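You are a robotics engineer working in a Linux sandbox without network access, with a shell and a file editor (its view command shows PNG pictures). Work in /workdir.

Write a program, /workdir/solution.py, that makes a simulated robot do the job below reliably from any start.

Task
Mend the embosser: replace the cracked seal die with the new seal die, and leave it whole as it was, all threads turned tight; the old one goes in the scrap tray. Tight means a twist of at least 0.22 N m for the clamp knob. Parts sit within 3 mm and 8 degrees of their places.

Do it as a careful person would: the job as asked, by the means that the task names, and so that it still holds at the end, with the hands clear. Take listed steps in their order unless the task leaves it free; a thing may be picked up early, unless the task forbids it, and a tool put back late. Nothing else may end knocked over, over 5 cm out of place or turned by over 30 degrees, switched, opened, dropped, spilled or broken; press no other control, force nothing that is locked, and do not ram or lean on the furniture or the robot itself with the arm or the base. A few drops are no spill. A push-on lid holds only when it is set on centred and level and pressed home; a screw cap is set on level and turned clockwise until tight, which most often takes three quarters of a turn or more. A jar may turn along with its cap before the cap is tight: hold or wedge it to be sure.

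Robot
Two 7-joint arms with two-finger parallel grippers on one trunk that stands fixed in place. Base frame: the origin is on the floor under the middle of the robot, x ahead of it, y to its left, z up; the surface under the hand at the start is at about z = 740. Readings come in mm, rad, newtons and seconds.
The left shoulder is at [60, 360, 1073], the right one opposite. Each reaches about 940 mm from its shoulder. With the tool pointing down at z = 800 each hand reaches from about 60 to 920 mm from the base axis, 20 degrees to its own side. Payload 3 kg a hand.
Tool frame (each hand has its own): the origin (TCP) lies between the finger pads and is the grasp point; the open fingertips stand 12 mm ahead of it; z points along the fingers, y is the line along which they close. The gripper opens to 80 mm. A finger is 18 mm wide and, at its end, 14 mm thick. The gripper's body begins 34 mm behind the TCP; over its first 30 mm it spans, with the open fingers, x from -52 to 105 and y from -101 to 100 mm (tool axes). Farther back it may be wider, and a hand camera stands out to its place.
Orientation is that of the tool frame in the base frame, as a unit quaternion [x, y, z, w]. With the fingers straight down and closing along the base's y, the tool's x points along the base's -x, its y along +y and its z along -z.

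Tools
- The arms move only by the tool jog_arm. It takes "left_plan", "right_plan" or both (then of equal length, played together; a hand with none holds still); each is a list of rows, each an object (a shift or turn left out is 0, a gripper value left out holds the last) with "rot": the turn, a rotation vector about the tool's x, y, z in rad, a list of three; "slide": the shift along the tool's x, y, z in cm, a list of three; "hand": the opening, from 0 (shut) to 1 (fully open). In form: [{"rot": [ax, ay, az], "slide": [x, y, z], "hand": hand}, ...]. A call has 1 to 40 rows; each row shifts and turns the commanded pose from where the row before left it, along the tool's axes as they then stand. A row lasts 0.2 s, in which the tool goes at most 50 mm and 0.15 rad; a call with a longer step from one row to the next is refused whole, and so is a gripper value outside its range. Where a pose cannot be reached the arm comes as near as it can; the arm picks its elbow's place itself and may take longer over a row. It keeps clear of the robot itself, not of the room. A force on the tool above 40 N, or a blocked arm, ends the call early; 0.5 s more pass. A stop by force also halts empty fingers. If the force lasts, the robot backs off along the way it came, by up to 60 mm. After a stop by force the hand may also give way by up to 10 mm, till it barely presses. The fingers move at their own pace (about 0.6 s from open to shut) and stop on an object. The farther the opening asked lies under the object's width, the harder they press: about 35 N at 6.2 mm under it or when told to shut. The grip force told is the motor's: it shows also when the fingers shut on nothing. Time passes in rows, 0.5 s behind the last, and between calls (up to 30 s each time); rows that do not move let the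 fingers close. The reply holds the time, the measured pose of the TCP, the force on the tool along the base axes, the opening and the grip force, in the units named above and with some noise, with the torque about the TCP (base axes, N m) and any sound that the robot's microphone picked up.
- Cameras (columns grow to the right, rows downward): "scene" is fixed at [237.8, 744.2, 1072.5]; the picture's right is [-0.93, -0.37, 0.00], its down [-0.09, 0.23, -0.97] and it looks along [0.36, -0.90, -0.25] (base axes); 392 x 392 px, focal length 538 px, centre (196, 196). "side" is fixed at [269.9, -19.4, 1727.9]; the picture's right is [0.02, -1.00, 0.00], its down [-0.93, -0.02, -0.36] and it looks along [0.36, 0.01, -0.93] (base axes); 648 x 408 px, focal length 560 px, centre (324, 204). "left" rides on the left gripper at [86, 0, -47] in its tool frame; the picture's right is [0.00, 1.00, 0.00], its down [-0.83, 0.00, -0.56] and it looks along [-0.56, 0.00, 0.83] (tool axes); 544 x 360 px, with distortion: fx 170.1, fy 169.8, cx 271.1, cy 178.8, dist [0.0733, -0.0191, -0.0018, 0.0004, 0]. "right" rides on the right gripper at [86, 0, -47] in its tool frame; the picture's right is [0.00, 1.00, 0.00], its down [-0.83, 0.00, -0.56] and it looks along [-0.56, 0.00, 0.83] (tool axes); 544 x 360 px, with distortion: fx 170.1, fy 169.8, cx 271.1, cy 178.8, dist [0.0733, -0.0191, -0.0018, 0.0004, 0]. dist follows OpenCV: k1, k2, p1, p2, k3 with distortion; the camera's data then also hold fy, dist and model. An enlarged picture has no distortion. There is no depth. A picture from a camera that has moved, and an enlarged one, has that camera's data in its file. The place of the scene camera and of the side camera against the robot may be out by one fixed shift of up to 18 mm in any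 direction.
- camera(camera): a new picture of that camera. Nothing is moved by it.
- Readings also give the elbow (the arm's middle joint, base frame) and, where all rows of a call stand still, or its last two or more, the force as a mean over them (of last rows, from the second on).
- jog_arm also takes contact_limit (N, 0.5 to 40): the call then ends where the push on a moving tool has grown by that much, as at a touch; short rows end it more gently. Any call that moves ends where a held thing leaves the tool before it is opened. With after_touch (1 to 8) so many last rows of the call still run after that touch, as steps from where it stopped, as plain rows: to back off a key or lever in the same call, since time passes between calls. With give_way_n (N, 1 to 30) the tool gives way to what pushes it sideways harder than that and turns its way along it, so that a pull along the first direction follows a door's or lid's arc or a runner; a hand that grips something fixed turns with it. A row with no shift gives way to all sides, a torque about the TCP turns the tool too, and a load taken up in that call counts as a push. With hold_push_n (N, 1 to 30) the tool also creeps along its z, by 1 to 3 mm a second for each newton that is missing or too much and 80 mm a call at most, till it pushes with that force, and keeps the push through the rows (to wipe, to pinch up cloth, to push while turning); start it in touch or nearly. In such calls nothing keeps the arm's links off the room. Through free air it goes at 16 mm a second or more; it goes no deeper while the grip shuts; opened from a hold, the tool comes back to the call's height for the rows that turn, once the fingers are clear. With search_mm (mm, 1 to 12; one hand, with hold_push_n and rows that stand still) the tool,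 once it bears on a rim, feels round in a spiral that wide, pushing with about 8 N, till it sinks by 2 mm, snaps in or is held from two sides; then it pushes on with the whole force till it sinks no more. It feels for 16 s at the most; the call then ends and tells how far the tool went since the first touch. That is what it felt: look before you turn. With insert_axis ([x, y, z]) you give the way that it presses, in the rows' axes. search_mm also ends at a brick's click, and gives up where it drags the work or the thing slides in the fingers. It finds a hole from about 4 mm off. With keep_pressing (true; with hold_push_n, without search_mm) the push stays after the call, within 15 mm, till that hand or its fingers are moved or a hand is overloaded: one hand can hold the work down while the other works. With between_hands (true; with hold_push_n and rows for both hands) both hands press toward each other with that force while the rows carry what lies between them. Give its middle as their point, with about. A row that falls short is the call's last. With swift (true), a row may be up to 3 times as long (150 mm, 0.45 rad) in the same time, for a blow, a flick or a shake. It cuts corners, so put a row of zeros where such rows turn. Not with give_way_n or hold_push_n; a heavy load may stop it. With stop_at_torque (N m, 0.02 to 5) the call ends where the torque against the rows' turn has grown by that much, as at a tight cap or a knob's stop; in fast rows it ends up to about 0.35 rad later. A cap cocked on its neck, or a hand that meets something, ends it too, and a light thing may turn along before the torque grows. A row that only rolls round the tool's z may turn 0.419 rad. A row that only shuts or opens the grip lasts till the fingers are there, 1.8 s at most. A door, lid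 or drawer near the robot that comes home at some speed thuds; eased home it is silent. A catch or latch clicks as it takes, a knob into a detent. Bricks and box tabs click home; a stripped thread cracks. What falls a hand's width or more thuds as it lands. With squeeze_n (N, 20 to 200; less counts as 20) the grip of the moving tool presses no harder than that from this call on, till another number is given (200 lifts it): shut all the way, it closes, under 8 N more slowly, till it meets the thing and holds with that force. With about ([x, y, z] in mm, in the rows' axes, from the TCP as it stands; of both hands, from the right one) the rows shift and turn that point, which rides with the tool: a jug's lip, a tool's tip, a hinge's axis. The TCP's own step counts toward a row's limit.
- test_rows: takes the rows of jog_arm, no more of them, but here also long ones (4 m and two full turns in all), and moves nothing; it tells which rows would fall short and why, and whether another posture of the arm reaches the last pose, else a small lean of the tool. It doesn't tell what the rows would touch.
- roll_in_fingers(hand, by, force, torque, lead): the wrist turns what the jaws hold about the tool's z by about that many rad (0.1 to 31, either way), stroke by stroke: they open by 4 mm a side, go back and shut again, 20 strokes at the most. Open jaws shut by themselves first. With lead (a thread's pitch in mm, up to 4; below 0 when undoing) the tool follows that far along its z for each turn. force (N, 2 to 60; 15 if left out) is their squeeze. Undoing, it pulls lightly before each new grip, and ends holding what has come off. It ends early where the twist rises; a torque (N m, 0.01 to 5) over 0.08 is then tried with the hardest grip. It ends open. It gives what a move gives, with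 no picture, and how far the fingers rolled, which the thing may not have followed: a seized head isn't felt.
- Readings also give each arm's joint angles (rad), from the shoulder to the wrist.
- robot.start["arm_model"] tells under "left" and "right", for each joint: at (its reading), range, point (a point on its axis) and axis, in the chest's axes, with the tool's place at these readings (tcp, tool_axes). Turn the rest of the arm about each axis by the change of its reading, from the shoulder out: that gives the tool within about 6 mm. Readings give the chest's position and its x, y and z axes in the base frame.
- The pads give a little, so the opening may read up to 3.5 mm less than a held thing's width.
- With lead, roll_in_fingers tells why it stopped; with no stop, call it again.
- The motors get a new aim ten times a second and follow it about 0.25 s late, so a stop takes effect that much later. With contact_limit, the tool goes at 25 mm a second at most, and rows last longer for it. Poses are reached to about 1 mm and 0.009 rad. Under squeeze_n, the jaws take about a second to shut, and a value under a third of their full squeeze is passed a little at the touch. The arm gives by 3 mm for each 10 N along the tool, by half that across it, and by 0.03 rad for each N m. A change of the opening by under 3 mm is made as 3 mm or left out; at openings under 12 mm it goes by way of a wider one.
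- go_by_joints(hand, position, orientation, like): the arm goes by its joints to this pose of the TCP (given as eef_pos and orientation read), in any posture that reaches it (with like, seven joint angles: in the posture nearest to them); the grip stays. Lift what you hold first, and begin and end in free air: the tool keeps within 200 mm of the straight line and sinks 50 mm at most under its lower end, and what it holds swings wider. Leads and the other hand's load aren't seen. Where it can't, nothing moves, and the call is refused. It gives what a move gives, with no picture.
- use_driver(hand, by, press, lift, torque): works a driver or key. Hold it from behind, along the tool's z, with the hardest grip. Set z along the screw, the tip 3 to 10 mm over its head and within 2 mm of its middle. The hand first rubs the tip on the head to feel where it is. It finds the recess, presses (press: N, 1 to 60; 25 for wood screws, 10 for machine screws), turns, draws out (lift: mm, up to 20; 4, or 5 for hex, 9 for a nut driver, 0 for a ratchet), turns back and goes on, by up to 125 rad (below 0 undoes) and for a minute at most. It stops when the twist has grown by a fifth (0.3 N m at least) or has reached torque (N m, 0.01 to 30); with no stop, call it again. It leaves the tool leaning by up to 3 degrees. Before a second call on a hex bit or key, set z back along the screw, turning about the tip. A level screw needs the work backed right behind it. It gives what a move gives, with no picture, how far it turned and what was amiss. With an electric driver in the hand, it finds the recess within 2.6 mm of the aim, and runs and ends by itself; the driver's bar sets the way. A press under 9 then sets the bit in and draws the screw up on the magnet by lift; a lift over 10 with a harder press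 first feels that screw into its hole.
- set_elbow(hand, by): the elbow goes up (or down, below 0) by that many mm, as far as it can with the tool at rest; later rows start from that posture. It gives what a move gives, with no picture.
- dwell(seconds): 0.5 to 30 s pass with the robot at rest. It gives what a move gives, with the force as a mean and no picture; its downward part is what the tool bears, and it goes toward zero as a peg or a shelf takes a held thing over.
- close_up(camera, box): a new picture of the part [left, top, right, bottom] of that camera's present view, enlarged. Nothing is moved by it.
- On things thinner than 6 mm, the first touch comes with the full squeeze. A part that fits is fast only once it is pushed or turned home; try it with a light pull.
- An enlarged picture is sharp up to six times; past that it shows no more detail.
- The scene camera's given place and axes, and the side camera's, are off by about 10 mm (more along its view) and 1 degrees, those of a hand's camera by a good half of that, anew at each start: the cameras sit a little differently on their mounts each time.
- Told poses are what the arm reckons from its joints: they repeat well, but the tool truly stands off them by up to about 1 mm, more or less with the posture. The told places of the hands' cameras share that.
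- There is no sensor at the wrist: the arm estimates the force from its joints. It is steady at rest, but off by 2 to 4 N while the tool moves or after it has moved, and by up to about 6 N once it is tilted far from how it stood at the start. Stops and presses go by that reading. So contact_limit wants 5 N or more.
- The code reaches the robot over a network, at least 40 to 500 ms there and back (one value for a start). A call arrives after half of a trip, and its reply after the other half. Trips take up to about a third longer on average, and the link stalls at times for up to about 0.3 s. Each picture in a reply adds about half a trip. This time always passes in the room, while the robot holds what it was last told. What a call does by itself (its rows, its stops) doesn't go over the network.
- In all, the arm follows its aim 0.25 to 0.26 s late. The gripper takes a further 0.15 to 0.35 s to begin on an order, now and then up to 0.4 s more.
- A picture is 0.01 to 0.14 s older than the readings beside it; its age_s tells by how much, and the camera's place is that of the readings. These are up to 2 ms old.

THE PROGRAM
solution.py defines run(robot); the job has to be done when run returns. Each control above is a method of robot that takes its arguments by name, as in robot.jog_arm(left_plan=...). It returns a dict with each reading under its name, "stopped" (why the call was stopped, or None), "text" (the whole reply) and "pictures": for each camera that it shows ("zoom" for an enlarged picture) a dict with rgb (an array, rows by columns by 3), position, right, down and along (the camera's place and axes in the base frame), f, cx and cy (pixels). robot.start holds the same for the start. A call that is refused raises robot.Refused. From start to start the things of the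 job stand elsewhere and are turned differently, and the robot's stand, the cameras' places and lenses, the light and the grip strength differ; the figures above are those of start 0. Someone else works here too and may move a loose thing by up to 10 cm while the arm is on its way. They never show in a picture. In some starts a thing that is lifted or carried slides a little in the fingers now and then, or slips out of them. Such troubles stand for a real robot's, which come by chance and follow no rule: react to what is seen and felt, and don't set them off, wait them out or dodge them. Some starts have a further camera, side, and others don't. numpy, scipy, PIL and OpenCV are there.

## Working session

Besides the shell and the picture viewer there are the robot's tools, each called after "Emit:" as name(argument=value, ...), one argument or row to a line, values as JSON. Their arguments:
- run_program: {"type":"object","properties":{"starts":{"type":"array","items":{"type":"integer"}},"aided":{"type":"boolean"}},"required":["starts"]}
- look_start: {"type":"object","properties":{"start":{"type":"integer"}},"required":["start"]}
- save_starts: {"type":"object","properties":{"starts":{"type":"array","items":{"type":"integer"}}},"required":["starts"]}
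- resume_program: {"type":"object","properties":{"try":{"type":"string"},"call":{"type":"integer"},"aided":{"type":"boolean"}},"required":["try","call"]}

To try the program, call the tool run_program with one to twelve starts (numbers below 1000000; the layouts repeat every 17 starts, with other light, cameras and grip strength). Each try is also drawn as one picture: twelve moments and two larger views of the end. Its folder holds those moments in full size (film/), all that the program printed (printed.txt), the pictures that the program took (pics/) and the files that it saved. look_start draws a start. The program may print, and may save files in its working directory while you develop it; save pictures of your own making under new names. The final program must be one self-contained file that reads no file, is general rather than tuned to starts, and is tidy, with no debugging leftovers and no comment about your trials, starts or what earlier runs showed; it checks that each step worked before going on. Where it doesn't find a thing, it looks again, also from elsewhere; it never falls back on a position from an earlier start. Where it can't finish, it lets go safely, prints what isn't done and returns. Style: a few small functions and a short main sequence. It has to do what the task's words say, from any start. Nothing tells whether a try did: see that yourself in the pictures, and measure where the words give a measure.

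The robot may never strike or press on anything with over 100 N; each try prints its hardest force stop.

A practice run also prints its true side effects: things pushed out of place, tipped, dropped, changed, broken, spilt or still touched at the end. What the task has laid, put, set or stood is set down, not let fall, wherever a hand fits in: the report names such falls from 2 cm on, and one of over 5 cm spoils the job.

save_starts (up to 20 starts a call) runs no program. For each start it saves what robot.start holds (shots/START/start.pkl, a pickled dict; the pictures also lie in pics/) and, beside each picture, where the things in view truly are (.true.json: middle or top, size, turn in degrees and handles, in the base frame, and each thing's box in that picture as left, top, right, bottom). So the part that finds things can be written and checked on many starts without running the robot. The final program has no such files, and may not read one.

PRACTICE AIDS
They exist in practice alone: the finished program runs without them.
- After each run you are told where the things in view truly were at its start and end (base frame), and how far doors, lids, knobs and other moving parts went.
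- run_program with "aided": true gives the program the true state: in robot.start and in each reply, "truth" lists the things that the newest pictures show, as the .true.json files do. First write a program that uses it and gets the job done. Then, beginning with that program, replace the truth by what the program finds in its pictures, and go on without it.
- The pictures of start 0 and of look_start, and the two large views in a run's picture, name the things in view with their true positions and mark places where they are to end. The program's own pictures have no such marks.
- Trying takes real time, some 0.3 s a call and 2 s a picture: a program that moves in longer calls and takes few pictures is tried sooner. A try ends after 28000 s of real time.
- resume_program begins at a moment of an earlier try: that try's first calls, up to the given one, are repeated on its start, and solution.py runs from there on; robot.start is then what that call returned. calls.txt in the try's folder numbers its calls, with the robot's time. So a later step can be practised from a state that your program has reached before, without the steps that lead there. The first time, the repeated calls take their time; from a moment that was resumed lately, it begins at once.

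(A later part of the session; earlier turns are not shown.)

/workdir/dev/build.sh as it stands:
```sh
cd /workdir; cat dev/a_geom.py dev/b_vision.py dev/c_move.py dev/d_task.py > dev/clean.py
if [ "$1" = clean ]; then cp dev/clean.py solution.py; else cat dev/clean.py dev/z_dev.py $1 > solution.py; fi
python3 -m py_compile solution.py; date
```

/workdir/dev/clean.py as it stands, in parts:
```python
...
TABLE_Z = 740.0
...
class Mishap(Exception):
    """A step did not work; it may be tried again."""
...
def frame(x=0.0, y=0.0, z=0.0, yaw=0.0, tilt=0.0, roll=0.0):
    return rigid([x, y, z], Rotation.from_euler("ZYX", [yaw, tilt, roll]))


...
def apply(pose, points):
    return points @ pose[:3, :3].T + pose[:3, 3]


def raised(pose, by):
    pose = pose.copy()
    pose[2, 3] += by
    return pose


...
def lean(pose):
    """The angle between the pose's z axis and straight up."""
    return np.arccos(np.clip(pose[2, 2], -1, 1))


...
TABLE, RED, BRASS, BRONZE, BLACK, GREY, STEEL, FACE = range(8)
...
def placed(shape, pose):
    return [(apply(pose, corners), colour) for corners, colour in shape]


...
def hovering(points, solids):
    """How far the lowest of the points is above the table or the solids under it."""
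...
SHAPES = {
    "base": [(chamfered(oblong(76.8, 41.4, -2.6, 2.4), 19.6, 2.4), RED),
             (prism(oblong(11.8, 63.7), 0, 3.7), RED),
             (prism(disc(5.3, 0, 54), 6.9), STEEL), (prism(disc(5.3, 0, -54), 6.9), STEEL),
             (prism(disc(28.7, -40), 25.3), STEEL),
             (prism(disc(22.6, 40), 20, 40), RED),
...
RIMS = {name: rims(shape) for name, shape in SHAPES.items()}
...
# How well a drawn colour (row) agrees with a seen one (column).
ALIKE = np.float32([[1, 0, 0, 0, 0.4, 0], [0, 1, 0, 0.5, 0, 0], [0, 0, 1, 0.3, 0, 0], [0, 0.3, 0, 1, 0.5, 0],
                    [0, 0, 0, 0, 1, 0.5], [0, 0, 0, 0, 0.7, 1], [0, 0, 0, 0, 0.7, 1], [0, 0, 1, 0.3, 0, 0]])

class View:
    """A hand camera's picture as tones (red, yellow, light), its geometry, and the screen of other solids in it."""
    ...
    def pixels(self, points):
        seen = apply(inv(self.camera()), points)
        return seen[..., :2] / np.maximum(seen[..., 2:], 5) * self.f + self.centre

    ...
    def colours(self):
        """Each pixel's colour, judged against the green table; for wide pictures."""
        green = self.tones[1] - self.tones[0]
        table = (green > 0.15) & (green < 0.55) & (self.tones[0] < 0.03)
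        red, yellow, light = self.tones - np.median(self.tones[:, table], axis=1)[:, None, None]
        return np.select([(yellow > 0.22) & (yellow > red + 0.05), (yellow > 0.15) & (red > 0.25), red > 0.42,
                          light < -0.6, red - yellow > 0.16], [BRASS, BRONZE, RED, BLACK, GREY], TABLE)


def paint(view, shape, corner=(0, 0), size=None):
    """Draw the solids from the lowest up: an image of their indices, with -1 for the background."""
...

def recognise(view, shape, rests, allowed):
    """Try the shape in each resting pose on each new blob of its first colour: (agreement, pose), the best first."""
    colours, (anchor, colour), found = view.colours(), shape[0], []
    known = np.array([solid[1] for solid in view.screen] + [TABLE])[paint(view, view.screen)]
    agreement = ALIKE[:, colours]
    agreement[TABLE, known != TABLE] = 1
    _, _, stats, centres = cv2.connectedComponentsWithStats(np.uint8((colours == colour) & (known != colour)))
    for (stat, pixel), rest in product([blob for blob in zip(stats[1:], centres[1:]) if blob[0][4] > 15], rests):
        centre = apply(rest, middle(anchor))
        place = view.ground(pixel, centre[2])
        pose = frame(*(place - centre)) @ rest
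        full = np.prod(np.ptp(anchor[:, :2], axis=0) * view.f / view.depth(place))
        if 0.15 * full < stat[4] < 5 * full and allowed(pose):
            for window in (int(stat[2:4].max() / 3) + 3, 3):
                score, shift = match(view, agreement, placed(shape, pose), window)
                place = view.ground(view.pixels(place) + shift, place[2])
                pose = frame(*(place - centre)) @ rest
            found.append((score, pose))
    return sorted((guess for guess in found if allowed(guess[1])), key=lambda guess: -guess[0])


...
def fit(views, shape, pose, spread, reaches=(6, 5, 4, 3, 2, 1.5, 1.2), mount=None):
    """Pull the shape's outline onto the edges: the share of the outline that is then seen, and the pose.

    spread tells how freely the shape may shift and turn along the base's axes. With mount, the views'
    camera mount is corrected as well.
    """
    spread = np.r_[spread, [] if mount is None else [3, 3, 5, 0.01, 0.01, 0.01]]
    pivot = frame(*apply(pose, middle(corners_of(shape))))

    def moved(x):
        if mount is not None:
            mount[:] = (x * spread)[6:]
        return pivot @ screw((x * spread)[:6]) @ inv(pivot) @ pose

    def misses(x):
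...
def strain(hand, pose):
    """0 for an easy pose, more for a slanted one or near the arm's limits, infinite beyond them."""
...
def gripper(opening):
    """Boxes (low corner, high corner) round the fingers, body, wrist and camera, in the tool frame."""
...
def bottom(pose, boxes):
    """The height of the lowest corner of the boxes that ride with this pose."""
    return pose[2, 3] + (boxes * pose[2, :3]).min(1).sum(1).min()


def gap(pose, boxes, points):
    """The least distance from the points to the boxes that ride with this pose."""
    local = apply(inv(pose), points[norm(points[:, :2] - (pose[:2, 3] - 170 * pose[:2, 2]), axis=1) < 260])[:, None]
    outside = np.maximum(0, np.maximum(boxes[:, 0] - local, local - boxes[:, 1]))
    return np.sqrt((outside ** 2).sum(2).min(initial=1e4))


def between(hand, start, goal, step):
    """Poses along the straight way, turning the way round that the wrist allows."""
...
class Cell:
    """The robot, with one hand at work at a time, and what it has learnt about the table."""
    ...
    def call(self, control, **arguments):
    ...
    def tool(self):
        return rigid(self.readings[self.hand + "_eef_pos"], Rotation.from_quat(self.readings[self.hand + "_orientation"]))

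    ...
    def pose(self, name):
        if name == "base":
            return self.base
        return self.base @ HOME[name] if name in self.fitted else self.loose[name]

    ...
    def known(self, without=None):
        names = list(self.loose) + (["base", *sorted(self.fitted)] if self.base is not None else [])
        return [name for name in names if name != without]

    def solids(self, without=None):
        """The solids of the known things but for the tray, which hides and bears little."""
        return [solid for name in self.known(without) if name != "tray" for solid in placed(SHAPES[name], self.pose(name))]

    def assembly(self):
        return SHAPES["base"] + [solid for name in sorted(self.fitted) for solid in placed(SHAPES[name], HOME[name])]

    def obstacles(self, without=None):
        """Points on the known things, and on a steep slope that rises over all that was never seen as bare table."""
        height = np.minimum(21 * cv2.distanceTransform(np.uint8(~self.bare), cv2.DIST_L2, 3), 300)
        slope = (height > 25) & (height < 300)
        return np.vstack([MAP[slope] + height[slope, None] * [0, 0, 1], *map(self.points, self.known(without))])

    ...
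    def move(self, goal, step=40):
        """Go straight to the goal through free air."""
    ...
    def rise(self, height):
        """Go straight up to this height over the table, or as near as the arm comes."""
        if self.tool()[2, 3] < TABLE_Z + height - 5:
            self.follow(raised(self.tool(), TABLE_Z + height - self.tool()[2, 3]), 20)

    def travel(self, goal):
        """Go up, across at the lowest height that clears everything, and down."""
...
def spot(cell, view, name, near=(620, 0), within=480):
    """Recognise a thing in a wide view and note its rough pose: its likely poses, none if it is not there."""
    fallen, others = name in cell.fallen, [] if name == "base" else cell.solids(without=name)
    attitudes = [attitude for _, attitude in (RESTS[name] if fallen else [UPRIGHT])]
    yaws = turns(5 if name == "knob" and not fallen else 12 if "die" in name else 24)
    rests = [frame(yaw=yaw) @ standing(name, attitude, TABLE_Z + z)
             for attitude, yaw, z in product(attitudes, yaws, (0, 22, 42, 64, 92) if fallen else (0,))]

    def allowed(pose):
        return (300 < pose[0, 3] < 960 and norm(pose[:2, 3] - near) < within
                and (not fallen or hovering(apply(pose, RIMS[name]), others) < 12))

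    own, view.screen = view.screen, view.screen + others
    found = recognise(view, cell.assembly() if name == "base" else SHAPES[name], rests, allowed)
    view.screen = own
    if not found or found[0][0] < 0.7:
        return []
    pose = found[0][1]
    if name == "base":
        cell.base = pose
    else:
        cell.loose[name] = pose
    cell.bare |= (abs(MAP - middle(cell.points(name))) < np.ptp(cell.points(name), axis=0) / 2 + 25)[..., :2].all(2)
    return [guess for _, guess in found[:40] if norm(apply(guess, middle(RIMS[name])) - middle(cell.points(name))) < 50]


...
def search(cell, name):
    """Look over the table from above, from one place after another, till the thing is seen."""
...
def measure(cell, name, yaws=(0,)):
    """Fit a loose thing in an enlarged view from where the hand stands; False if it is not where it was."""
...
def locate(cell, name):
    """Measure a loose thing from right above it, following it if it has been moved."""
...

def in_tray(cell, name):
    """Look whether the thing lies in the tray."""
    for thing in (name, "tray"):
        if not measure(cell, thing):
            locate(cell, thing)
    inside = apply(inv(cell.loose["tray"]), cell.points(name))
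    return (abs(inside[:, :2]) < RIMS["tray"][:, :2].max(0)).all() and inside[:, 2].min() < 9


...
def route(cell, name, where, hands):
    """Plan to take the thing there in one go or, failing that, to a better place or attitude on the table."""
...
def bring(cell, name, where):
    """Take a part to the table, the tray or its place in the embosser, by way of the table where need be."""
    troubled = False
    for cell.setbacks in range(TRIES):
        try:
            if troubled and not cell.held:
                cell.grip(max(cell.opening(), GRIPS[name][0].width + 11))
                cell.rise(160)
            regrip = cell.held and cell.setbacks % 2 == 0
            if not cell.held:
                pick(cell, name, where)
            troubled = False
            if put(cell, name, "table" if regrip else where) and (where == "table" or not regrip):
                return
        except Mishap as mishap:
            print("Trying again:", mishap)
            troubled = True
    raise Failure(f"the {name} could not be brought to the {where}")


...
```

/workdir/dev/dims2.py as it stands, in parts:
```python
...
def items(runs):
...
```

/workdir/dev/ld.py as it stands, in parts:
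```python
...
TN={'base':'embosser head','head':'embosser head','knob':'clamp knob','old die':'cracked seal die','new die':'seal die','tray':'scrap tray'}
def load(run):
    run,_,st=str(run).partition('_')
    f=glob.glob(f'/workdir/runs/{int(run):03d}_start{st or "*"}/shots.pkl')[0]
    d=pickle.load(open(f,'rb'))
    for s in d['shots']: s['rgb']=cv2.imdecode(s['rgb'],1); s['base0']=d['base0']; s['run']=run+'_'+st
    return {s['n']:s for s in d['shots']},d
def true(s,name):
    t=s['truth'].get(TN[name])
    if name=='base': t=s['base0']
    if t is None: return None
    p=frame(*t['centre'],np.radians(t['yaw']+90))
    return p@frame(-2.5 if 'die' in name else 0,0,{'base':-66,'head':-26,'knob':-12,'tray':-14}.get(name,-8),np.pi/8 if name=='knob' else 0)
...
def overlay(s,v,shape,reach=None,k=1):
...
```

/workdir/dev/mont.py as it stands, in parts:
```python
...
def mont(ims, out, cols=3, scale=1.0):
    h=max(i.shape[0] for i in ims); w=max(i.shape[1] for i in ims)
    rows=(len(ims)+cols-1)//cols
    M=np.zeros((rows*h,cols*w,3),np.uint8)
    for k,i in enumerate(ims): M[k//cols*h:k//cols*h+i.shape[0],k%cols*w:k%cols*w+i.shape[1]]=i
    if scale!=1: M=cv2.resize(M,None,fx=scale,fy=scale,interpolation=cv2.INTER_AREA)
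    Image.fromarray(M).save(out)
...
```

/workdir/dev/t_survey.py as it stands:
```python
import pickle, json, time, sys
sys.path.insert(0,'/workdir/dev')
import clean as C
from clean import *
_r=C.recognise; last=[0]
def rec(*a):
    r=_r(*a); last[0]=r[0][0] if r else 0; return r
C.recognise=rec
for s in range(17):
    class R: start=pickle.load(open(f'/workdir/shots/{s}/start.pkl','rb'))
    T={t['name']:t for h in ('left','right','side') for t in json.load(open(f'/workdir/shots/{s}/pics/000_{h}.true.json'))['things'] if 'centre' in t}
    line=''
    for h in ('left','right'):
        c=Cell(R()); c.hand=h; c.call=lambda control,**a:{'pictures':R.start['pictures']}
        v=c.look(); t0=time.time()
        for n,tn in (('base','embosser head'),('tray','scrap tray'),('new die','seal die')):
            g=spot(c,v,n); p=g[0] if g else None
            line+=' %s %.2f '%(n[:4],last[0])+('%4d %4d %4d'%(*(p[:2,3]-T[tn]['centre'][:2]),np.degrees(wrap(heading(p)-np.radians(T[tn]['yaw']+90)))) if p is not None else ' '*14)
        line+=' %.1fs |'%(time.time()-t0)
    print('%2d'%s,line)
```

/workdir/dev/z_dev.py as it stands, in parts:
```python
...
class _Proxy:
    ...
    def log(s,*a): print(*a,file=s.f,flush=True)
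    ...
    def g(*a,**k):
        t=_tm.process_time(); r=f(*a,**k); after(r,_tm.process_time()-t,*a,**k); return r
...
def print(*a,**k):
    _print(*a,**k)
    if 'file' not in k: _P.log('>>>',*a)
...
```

```bash
cd /workdir; python3 - <<'E'
s=open('dev/b_vision.py').read()
s=s.replace("""ALIKE = np.float32([[1, 0, 0, 0, 0.4, 0], [0, 1, 0, 0.5, 0, 0], [0, 0, 1, 0.3, 0, 0], [0, 0.3, 0, 1, 0.5, 0],
                    [0, 0, 0, 0, 1, 0.5], [0, 0, 0, 0, 0.7, 1], [0, 0, 0, 0, 0.7, 1], [0, 0, 1, 0.3, 0, 0]])""",
"""ALIKE = np.float32([[1, 0, 0, 0, 0.3, 0], [0, 1, 0, 0.5, 0, 0], [0, 0, 1, 0.3, 0, 0], [0, 0.3, 0, 1, 0.5, 0],
                    [0, 0, 0, 0, 1, 0.8], [0, 0, 0, 0, 0.7, 1], [0, 0, 0, 0, 0.7, 1], [0, 0, 1, 0.3, 0, 0]])""")
s=s.replace("""                          light < -0.6, red - yellow > 0.16], [BRASS, BRONZE, RED, BLACK, GREY], TABLE)""",
"""                          light < np.where(red - yellow > 0.04, -0.6, -1.3), red - yellow > 0.16],
                         [BRASS, BRONZE, RED, BLACK, GREY], TABLE)""")
s=s.replace("""    _, _, stats, centres = cv2.connectedComponentsWithStats(np.uint8((colours == colour) & (known != colour)))
""","""    new = (agreement[colour] > 0.75) & (ALIKE[known, colours] < 0.75)
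    _, _, stats, centres = cv2.connectedComponentsWithStats(np.uint8(new))
""")
s=s.replace('''def recognise(view, shape, rests, allowed):''','''def recognise(view, shape, rests, allowed, others):''')
s=s.replace("""    known = np.array([solid[1] for solid in view.screen] + [TABLE])[paint(view, view.screen)]
""","""    known = np.array([solid[1] for solid in view.screen + others] + [TABLE])[paint(view, view.screen + others)]
""")
open('dev/b_vision.py','w').write(s)
s=open('dev/d_task.py').read()
s=s.replace("""    own, view.screen = view.screen, view.screen + others
    found = recognise(view, cell.assembly() if name == "base" else SHAPES[name], rests, allowed)
    view.screen = own
""","""    tray = placed(SHAPES["tray"], cell.loose["tray"]) if "tray" in cell.known(without=name) else []
    found = recognise(view, cell.assembly() if name == "base" else SHAPES[name], rests, allowed, others + tray)
""")
s=s.replace("""def in_tray(cell, name):
    \"\"\"Look whether the thing lies in the tray.\"\"\"
    for thing in (name, "tray"):
        if not measure(cell, thing):
            locate(cell, thing)
""","""def in_tray(cell, name):
    \"\"\"Look whether the thing lies in the tray.\"\"\"
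    for thing in (name, "tray"):
        if thing in cell.fallen or not measure(cell, thing):
            locate(cell, thing)
""")
s=s.replace("""                cell.rise(160)
""","""                cell.rise(160)
                if where == "tray" and cell.setbacks > 3 and name in cell.loose and in_tray(cell, name):
                    return
""")
open('dev/d_task.py','w').write(s)
s=open('dev/b_vision.py').read()
s=s.replace("[3, 3, 5, 0.01, 0.01, 0.01]","[5, 5, 8, 0.01, 0.01, 0.01]")
open('dev/b_vision.py','w').write(s)
E
cat > dev/y_drop.py <<'E'

# ---- practice only: lets each part fall once or twice, to exercise the recovery
_DROPS={'knob':1,'head':1,'old die':1,'new die':1}
_TILT=0.9
_put=put; _rng=[None]
def put(cell,name,where):
    if _rng[0] is None: _rng[0]=np.random.default_rng(int(cell.robot.start['pictures']['left']['rgb'].sum())%100000)
    r=_rng[0]
    if _DROPS.get(name,0)>0:
        _DROPS[name]-=1
        place,_,grip,grasp,goal=route(cell,name,where,[cell.hand])
        a,b=cell.tool(),goal@grasp
        t=r.uniform(0.25,0.85); z=TABLE_Z+(r.uniform(130,170) if name=='head' else r.uniform(70,150))
        p=between(cell.hand,a,b,2); p=p[int(t*(len(p)-1))]; p=raised(p,z-p[2,3])
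        cell.travel(p)
        q=raised(p,20)@frame(tilt=r.uniform(-_TILT,_TILT*0.4),roll=r.uniform(-0.3,0.3)*_TILT)
        if strain(cell.hand,q)<np.inf and gap(q,gripper(60),cell.obstacles())>10 and bottom(q,gripper(60))>TABLE_Z+30: cell.move(q)
        held,cell.held=cell.held,None; pose=cell.tool()@held.inside
        cell.grip(grip.width+14); cell.call('dwell',hand=cell.hand,seconds=1.5) if False else None
        cell.loose[name]=raised(pose,-max(0,hovering(apply(pose,RIMS[name]),cell.solids()))); cell.fallen.add(name)
        _P.log('!!!!! TEST DROP',name,np.round(pose[:3,3]),'lean %.0f'%np.degrees(lean(pose)))
        cell.move(raised(p,25))
        raise Mishap(f'test drop of the {name}')
    return _put(cell,name,where)
E
bash dev/build.sh clean; python3 dev/t_survey.py | cut -c1-170
cat > /tmp/t.py <<'E'
import sys; sys.path.insert(0,'/workdir/dev')
from ld import *
import clean as C, re
_r=C.recognise; last=[0]
def rec(*a):
    r=_r(*a); last[0]=r[0][0] if r else 0; return r
C.recognise=rec
def cell_of(s):
    class R: start={}
    c=Cell(R()); c.hand=s['hand']; c.base=s['base']; c.fitted=set(s['fitted']); c.loose=dict(s['loose']); return c
def view_of(s):
    fingers = [(np.array(list(product(*box.T))), BLACK) for box in gripper(s['opening'])[:4]]
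    return View(s,s['mount'],placed(fingers,s['tool']))
if __name__=='__main__':
  res={}
  for f in sorted(glob.glob('/workdir/runs/02[1-3]_*/shots.pkl')):
    m=re.search(r'/0(\d+)_start(\d+)',f); S,d=load(m[1]+'_'+m[2])
    for n,s in S.items():
        if 'dist' not in s or s['base'] is None or (s['run']=='21_11' and n>60) or n<13: continue
        v=view_of(s)
        for name in s['loose']:
            t=s['truth'].get(TN[name])
            if t is None or t['n']!=n or t.get('tilt',0)>5 or name not in ('knob','old die','head','new die'): continue
            P=true(s,name); px=v.pixels(apply(P,RIMS[name]))
            if (px<5).any() or (px>[539,230]).any() or norm(P[:2,3]-s['loose'][name][:2,3])>30: continue
            c=cell_of(s); g=spot(c,v,name,P[:2,3],200)
            e=norm(g[0][:2,3]-P[:2,3]) if g else -1
            res.setdefault(name,[]).append((round(last[0],2),round(e),s['run'],n))
  for k,v in res.items():
    print(k,len(v),'low',sorted(v)[:8],'\n   far',sorted(v,key=lambda x:-x[1])[:6])
E
cp /tmp/t.py dev/t_spot.py; python3 dev/t_spot.py
```

```text
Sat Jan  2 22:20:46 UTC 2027
 0  base 0.90    6    9    0 tray 0.93    0    5    0 new  0.90    7   15   -2 1.0s | base 0.91   -1   -2    0 tray 0.64                new  0.96    2    1   -2 1.3s |
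 1  base 0.88    7    3    0 tray 0.94    7    2    0 new  0.90    6    4  160 0.6s | base 0.87    5    5    0 tray 0.91    4    7    0 new  0.00                0.7s |
 2  base 0.80    1    6    0 tray 0.93   -1    4    0 new  0.96    4    7  -26 1.3s | base 0.77    9   -1    0 tray 0.88    3  -12    0 new  0.92   10   -4    3 0.8s |
 3  base 0.81    7    1    0 tray 0.90    1   -5    0 new  0.94    3    2  -22 1.1s | base 0.89    0   -4    0 tray 0.89   -3   -4    0 new  0.95   -2   -5    8 1.1s |
 4  base 0.86    1    4    0 tray 0.91   -5   -1    0 new  0.26                0.9s | base 0.85   -2   -3    0 tray 0.87   -9  -21    0 new  0.96    0   -5   45 1.0s |
 5  base 0.84    8   11    0 tray 0.91    3    8    0 new  0.96    5    9  131 0.8s | base 0.89    7    0    0 tray 0.91    4   -5    0 new  0.94    2   -4   11 1.1s |
 6  base 0.85    5    6    0 tray 0.96   -1    9    0 new  0.91    4    6  131 0.6s | base 0.90    4   -4    0 tray 0.90    5    1    0 new  0.96    4   -6  102 0.6s |
 7  base 0.88    0   -1    0 tray 0.94    0    0    0 new  0.96    4   -5  -23 0.6s | base 0.88   -2   -3    0 tray 0.90  -10  -12    0 new  0.95    2   -7   36 0.7s |
 8  base 0.90   -1   -1    0 tray 0.98   -3    0    0 new  0.93    0   -2    9 1.4s | base 0.91   -1   -1    0 tray 0.77    0    1    0 new  0.95    0   -1  159 1.4s |
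 9  base 0.83   -9    5    0 tray 0.91  -12    0    0 new  0.89   -9   12    0 0.8s | base 0.87    7   11    0 tray 0.93   10   18    0 new  0.96    8    8    0 0.5s |
10  base 0.85    3   -7    0 tray 0.91   -3   -7    0 new  0.90    1    0   31 0.5s | base 0.80   10    5    0 tray 0.92   11   17    0 new  0.96    7    8  -29 0.7s |
11  base 0.90   -2   -2    0 tray 0.95   -4    0    0 new  0.96   -3    0 -165 0.5s | base 0.86   10   -4    0 tray 0.91    9    0    0 new  0.94    9   -1   14 0.6s |
12  base 0.51                tray 0.98   -2   -3    0 new  0.25                1.6s | base 0.88   -3    2    0 tray 0.95    0   10    0 new  0.96   -7    1    0 0.9s |
13  base 0.85   -1    3    0 tray 0.92   -1    2    0 new  0.90   -7   10  173 0.5s | base 0.87   14    5    0 tray 0.92   13    5    0 new  0.95   13    1  113 0.5s |
14  base 0.90    0   -3    0 tray 0.97   -3    2    0 new  0.96    0   -5   15 1.5s | base 0.86    8   -5    0 tray 0.93   10   -4    0 new  0.96    9   -5  -13 1.3s |
15  base 0.91    2    1    0 tray 0.98    1    3    0 new  0.94    3    1    5 1.2s | base 0.89   -3   -2    0 tray 0.88   -3    0    0 new  0.96   -2   -1 -174 1.1s |
16  base 0.91  -10    4    0 tray 0.98   -9   10    0 new  0.94   -9    7  -10 1.2s | base 0.82    3   -1    0 tray 0.89   -2   -8    0 new  0.97    3    0  -10 1.1s |
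knob 57 low [(0.83, 1, '22_22', 103), (0.84, 1, '21_16', 115), (0.84, 3, '22_23', 100), (0.85, 1, '22_26', 45), (0.85, 2, '21_16', 79), (0.87, 1, '22_20', 98), (0.88, 0, '22_23', 120), (0.88, 1, '21_12', 114)] 
   far [(0.92, 198, '22_24', 125), (0.93, 197, '23_15', 51), (0.91, 191, '21_11', 50), (0.97, 184, '22_19', 101), (0.92, 179, '23_28', 128), (0.91, 178, '22_21', 110)]
new die 29 low [(0.79, 1, '21_12', 66), (0.85, 2, '22_27', 48), (0.87, 1, '22_21', 70), (0.89, 19, '23_28', 50), (0.94, 4, '21_11', 47), (0.95, 0, '21_3', 58), (0.96, 0, '22_18', 82), (0.96, 0, '23_28', 79)] 
   far [(0.89, 19, '23_28', 50), (0.94, 4, '21_11', 47), (0.96, 2, '21_11', 56), (0.98, 2, '21_2', 79), (0.96, 2, '21_5', 59), (0.97, 2, '21_5', 79)]
head 23 low [(0.73, 8, '21_16', 115), (0.74, 2, '22_26', 45), (0.8, 1, '22_26', 43), (0.84, 1, '21_3', 100), (0.85, 1, '23_28', 103), (0.86, 1, '21_12', 96), (0.87, 0, '22_18', 103), (0.87, 1, '21_5', 101)] 
   far [(0.73, 8, '21_16', 115), (0.89, 2, '21_15', 102), (0.87, 2, '22_19', 101), (0.74, 2, '22_26', 45), (0.89, 1, '21_12', 86), (0.86, 1, '21_12', 96)]
old die 17 low [(0.86, 5, '22_19', 101), (0.87, 9, '21_2', 101), (0.87, 9, '22_24', 102), (0.89, 5, '22_25', 100), (0.91, 3, '22_22', 79), (0.91, 3, '22_25', 119), (0.91, 6, '21_12', 114), (0.92, 3, '23_28', 79)] 
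   far [(0.87, 9, '21_2', 101), (0.87, 9, '22_24', 102), (0.91, 6, '21_12', 114), (0.92, 5, '21_5', 79), (0.86, 5, '22_19', 101), (0.89, 5, '22_25', 100)]
```

```bash
cd /workdir; cat > /tmp/t2.py <<'E'
import sys; sys.path.insert(0,'/workdir/dev')
from t_spot import *
ims=[]
for run,n in (('22_24',125),('23_15',51),('21_11',50),('22_19',101),('23_28',128),('22_21',110)):
    s=load(run)[0][n]; v=view_of(s); c=cell_of(s); P=true(s,'knob'); g=spot(c,v,'knob',P[:2,3],200)
    im=overlay(s,v,placed(SHAPES['knob'],g[0])); 
    for sol,_ in v.screen: cv2.polylines(im,[cv2.convexHull(np.int32(v.pixels(sol)))],True,(255,0,0))
    ims.append(im)
mont(ims,'/tmp/m.png',3)
E
python3 /tmp/t2.py
```

```text
(no output)
```

View /tmp/m.png

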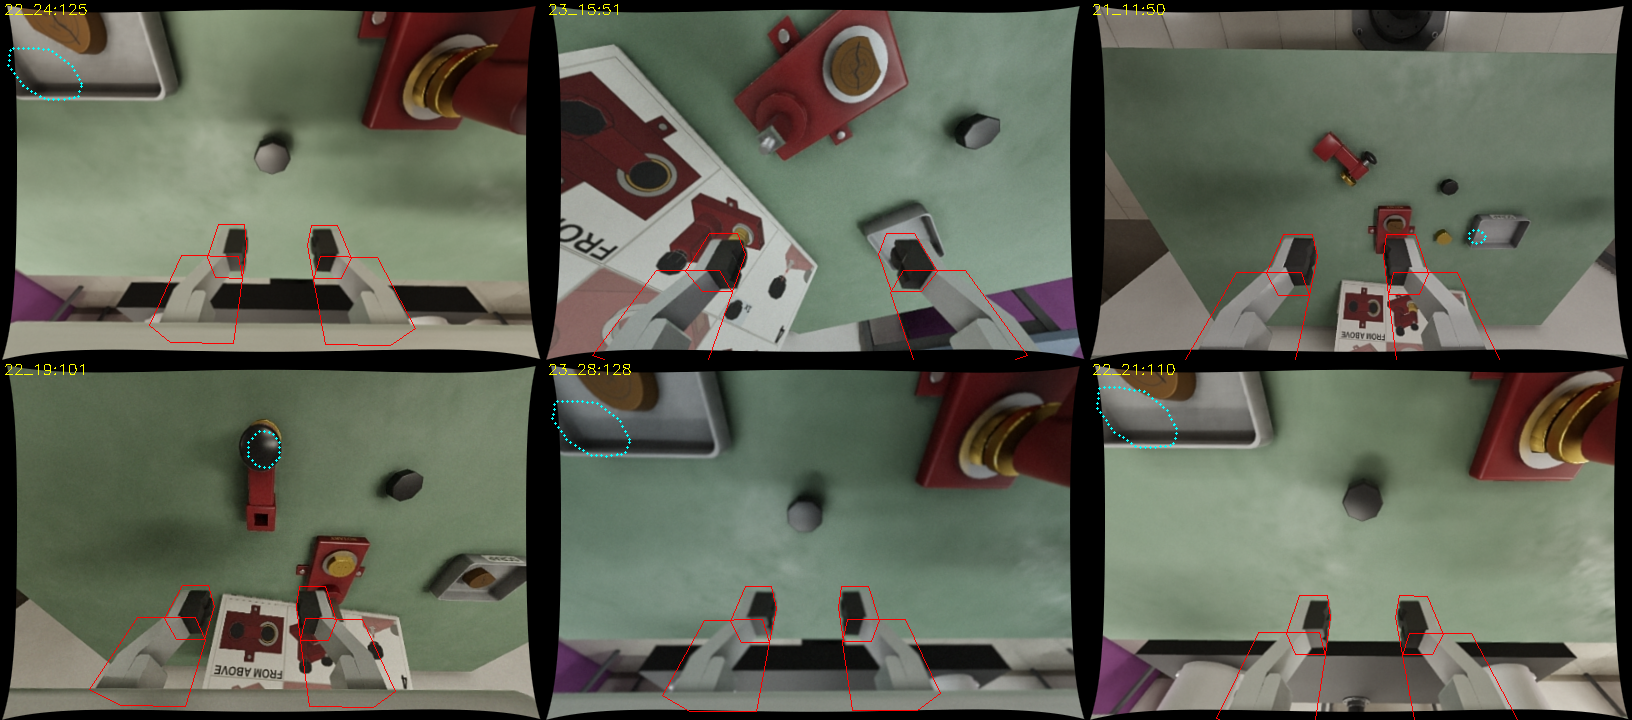

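```bash
cd /workdir; python3 - <<'E'
s=open('dev/b_vision.py').read()
s=s.replace("[0, 0, 0, 0, 0.7, 1], [0, 0, 0, 0, 0.7, 1], [0, 0, 1, 0.3, 0, 0]])","[0, 0, 0, 0, 0.7, 1], [0, 0, 0, 0, 0.5, 1], [0, 0, 1, 0.3, 0, 0]])")
s=s.replace("""    new = (agreement[colour] > 0.75) & (ALIKE[known, colours] < 0.75)
    _, _, stats, centres = cv2.connectedComponentsWithStats(np.uint8(new))
""","""    agreement[colour, ALIKE[known, colours] > 0.6] /= 2
    _, _, stats, centres = cv2.connectedComponentsWithStats(np.uint8(agreement[colour] > 0.75))
""")
open('dev/b_vision.py','w').write(s)
E
bash dev/build.sh clean; python3 dev/t_spot.py; python3 dev/t_survey.py | cut -c1-170
```

```text
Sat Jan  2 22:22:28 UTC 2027
knob 57 low [(0.82, 15, '23_28', 50), (0.83, 1, '22_22', 103), (0.84, 1, '21_16', 115), (0.84, 1, '22_24', 136), (0.84, 1, '22_24', 138), (0.84, 3, '21_11', 44), (0.84, 3, '22_23', 100), (0.84, 4, '21_11', 50)] 
   far [(0.82, 15, '23_28', 50), (0.87, 6, '23_15', 51), (0.84, 4, '21_11', 50), (0.84, 3, '21_11', 44), (0.85, 3, '21_11', 47), (0.85, 3, '21_12', 86)]
new die 29 low [(0.79, 1, '21_12', 66), (0.85, 2, '22_27', 48), (0.87, 1, '22_21', 70), (0.89, 19, '23_28', 50), (0.94, 4, '21_11', 47), (0.95, 0, '21_3', 58), (0.96, 0, '22_18', 82), (0.96, 0, '23_28', 79)] 
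   far [(0.89, 19, '23_28', 50), (0.94, 4, '21_11', 47), (0.96, 2, '21_11', 56), (0.98, 2, '21_2', 79), (0.96, 2, '21_5', 59), (0.97, 2, '21_5', 79)]
head 23 low [(0.73, 8, '21_16', 115), (0.74, 2, '22_26', 45), (0.8, 1, '22_26', 43), (0.84, 1, '21_3', 100), (0.85, 1, '23_28', 103), (0.86, 1, '21_12', 96), (0.87, 0, '22_18', 103), (0.87, 1, '21_5', 101)] 
   far [(0.73, 8, '21_16', 115), (0.89, 2, '21_15', 102), (0.87, 2, '22_19', 101), (0.74, 2, '22_26', 45), (0.89, 1, '21_12', 86), (0.86, 1, '21_12', 96)]
old die 17 low [(0.84, 5, '22_19', 101), (0.85, 9, '22_24', 102), (0.86, 9, '21_2', 101), (0.87, 5, '22_25', 100), (0.9, 3, '22_25', 119), (0.9, 4, '22_22', 79), (0.9, 6, '21_12', 114), (0.91, 2, '22_24', 138)] 
   far [(0.86, 9, '21_2', 101), (0.93, 9, '21_3', 80), (0.85, 9, '22_24', 102), (0.9, 6, '21_12', 114), (0.91, 6, '22_25', 128), (0.91, 5, '21_5', 79)]
 0  base 0.89    3   10    0 tray 0.93    0    5    0 new  0.90    7   15   -2 0.9s | base 0.91   -1   -2    0 tray 0.64                new  0.96    2    1   -2 1.2s |
 1  base 0.88    7    3    0 tray 0.94    7    2    0 new  0.90    6    4  160 0.5s | base 0.87    5    5    0 tray 0.91    4    7    0 new  0.00                0.6s |
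 2  base 0.80    1    6    0 tray 0.93   -1    4    0 new  0.96    4    7  -26 1.2s | base 0.77    9   -1    0 tray 0.88    3  -12    0 new  0.92   10   -4    3 0.7s |
 3  base 0.81    7    1    0 tray 0.90    1   -5    0 new  0.94    3    2  -22 1.0s | base 0.89    0   -4    0 tray 0.89   -3   -4    0 new  0.95   -2   -5    8 1.4s |
 4  base 0.86    1    4    0 tray 0.91   -5   -1    0 new  0.26                1.1s | base 0.85   -2   -3    0 tray 0.87   -9  -21    0 new  0.96    0   -5   45 1.1s |
 5  base 0.83    8   11    0 tray 0.91    3    8    0 new  0.96    5    9  131 0.8s | base 0.89    7    0    0 tray 0.91    4   -5    0 new  0.94    2   -4   11 1.2s |
 6  base 0.85    5    6    0 tray 0.96   -1    9    0 new  0.91    4    6  131 0.7s | base 0.90    4   -4    0 tray 0.90    5    1    0 new  0.96    4   -6  102 0.6s |
 7  base 0.88    0   -1    0 tray 0.94    0    0    0 new  0.96    4   -5  -23 0.7s | base 0.88   -2   -3    0 tray 0.90  -10  -12    0 new  0.95    2   -7   36 0.8s |
 8  base 0.90   -1   -1    0 tray 0.98   -3    0    0 new  0.93    0   -2    9 1.7s | base 0.91   -1   -1    0 tray 0.77    0    1    0 new  0.95    0   -1  159 1.6s |
 9  base 0.83   -9    5    0 tray 0.91  -12    0    0 new  0.89   -9   12    0 1.0s | base 0.87    7   11    0 tray 0.93   10   18    0 new  0.96    8    8    0 0.6s |
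10  base 0.85    3   -7    0 tray 0.91   -3   -7    0 new  0.90    1    0   31 0.6s | base 0.80   10    5    0 tray 0.92   11   17    0 new  0.96    7    8  -29 0.8s |
11  base 0.90   -2   -2    0 tray 0.95   -4    0    0 new  0.96   -3    0 -165 0.6s | base 0.85   10   -4    0 tray 0.91    9    0    0 new  0.94    9   -1   14 0.7s |
12  base 0.51                tray 0.98   -2   -3    0 new  0.25                1.6s | base 0.88   -3    2    0 tray 0.95    0   10    0 new  0.96   -7    1    0 0.9s |
13  base 0.85   -1    3    0 tray 0.92   -1    2    0 new  0.90   -7   10  173 0.5s | base 0.87   14    5    0 tray 0.92   13    5    0 new  0.95   13    1  113 0.5s |
14  base 0.90    0   -3    0 tray 0.97   -3    2    0 new  0.96    0   -5   15 1.5s | base 0.85    8   -5    0 tray 0.93   10   -4    0 new  0.96    9   -5  -13 1.3s |
15  base 0.91    2    1    0 tray 0.98    1    3    0 new  0.94    3    1    5 1.4s | base 0.89   -3   -2    0 tray 0.88   -3    0    0 new  0.96   -2   -1 -174 1.2s |
16  base 0.91  -10    4    0 tray 0.98   -9   10    0 new  0.94   -9    7  -10 1.3s | base 0.82    3   -1    0 tray 0.89   -2   -8    0 new  0.97    3    0  -10 1.2s |
```

```bash
cd /workdir; bash dev/build.sh dev/y_drop.py
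```

```text
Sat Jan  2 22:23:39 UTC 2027
```

Emit:
run_program(
  starts=[0,3],
  aided=true,
)

```text
start 0: the program ran to its end; ended at 545 s after 188 calls; force stops 0; side effects: none; picture: runs/024_start0/film.png
truly, at the start (base frame, mm): seal die middle [587.0, -179.0, 748.0], turned 122.0 degrees; embosser head middle [630.0, -50.0, 806.0], turned -90.0 degrees; clamp knob middle [670.0, -50.0, 842.0], turned -90.0 degrees; cracked seal die middle [592.0, -50.0, 768.0], turned -90.0 degrees; scrap tray top [625.0, 230.0, 744.0], turned -90.0 degrees; scrap tray middle [625.0, 230.0, 754.0], turned -90.0 degrees; embosser plunger middle [590.0, -50.0, 815.0], slid to -0.0 (shut 0.0, open 4.0); leaflet middle [938.0, -167.0, 873.0], turned -89.0 degrees
truly, at the end (base frame, mm): seal die middle [587.0, -179.0, 748.0], turned 122.0 degrees; embosser head middle [630.0, -50.0, 806.0], turned -90.0 degrees; clamp knob middle [437.0, 80.0, 752.0], turned -68.0 degrees; cracked seal die middle [592.0, -50.0, 768.0], turned -90.0 degrees; scrap tray top [625.0, 230.0, 744.0], turned -90.0 degrees; scrap tray middle [625.0, 230.0, 754.0], turned -90.0 degrees
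truly, parts that move: embosser plunger slides from 0 (shut) to 4 (open) mm: -0 at the start, -0 to -0 on the way, -0 at the end
Trying again: test drop of the knob
solution.py:1050: UserWarning: Gimbal lock detected. Setting third angle to zero since it is not possible to uniquely determine all angles.
  t=_tm.process_time(); r=f(*a,**k); after(r,_tm.process_time()-t,*a,**k); return r
Trying again: the knob has been moved
Trying again: the knob has been moved
Trying again: the knob has been moved
Trying again: the knob has been moved
Trying again: the knob has been moved
Trying again: the knob has been moved
Trying again: the knob has been moved
Trying again: the knob has been moved
Stopped: the knob could not be brought to the table. Not done: knob to the table, head to the table, old die to the tray, new die to the embosser, head to the embosser, knob to the embosser

start 3: the program ran to its end; ended at 1537 s after 497 calls; force stops 0; side effects: none; picture: runs/024_start3/film.png
truly, at the start (base frame, mm): seal die middle [613.0, 100.0, 748.0], turned -98.0 degrees; embosser head middle [680.0, 0.0, 806.0], turned -90.0 degrees; clamp knob middle [720.0, 0.0, 842.0], turned -90.0 degrees; cracked seal die middle [642.0, 0.0, 768.0], turned -90.0 degrees; scrap tray top [675.0, 280.0, 744.0], turned -90.0 degrees; embosser plunger middle [640.0, 0.0, 815.0], slid to -0.0 (shut 0.0, open 4.0); scrap tray middle [675.0, 280.0, 754.0], turned -90.0 degrees
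truly, at the end (base frame, mm): seal die middle [613.0, 100.0, 748.0], turned -98.0 degrees; embosser head middle [398.0, 92.0, 760.0], turned 101.0 degrees; clamp knob middle [560.0, -160.0, 752.0], turned -67.0 degrees; cracked seal die middle [642.0, 0.0, 768.0], turned -90.0 degrees; scrap tray top [675.0, 280.0, 744.0], turned -90.0 degrees; scrap tray middle [675.0, 280.0, 754.0], turned -90.0 degrees
truly, parts that move: embosser plunger slides from 0 (shut) to 4 (open) mm: -0 at the start, -0 to -0 on the way, -0 at the end
Trying again: test drop of the knob
solution.py:1050: UserWarning: Gimbal lock detected. Setting third angle to zero since it is not possible to uniquely determine all angles.
  t=_tm.process_time(); r=f(*a,**k); after(r,_tm.process_time()-t,*a,**k); return r
Trying again: the knob slipped out of the fingers
Trying again: test drop of the head
Trying again: the head slipped out of the fingers
Trying again: the head could not be measured
Trying again: the head could not be measured
Trying again: the head could not be measured
Trying again: the head could not be measured
Trying again: the head could not be measured
Trying again: the head could not be measured
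Trying again: the head could not be measured
Trying again: the head could not be measured
Stopped: the head could not be brought to the table. Not done: head to the table, old die to the tray, new die to the embosser, head to the embosser, knob to the embosser
```

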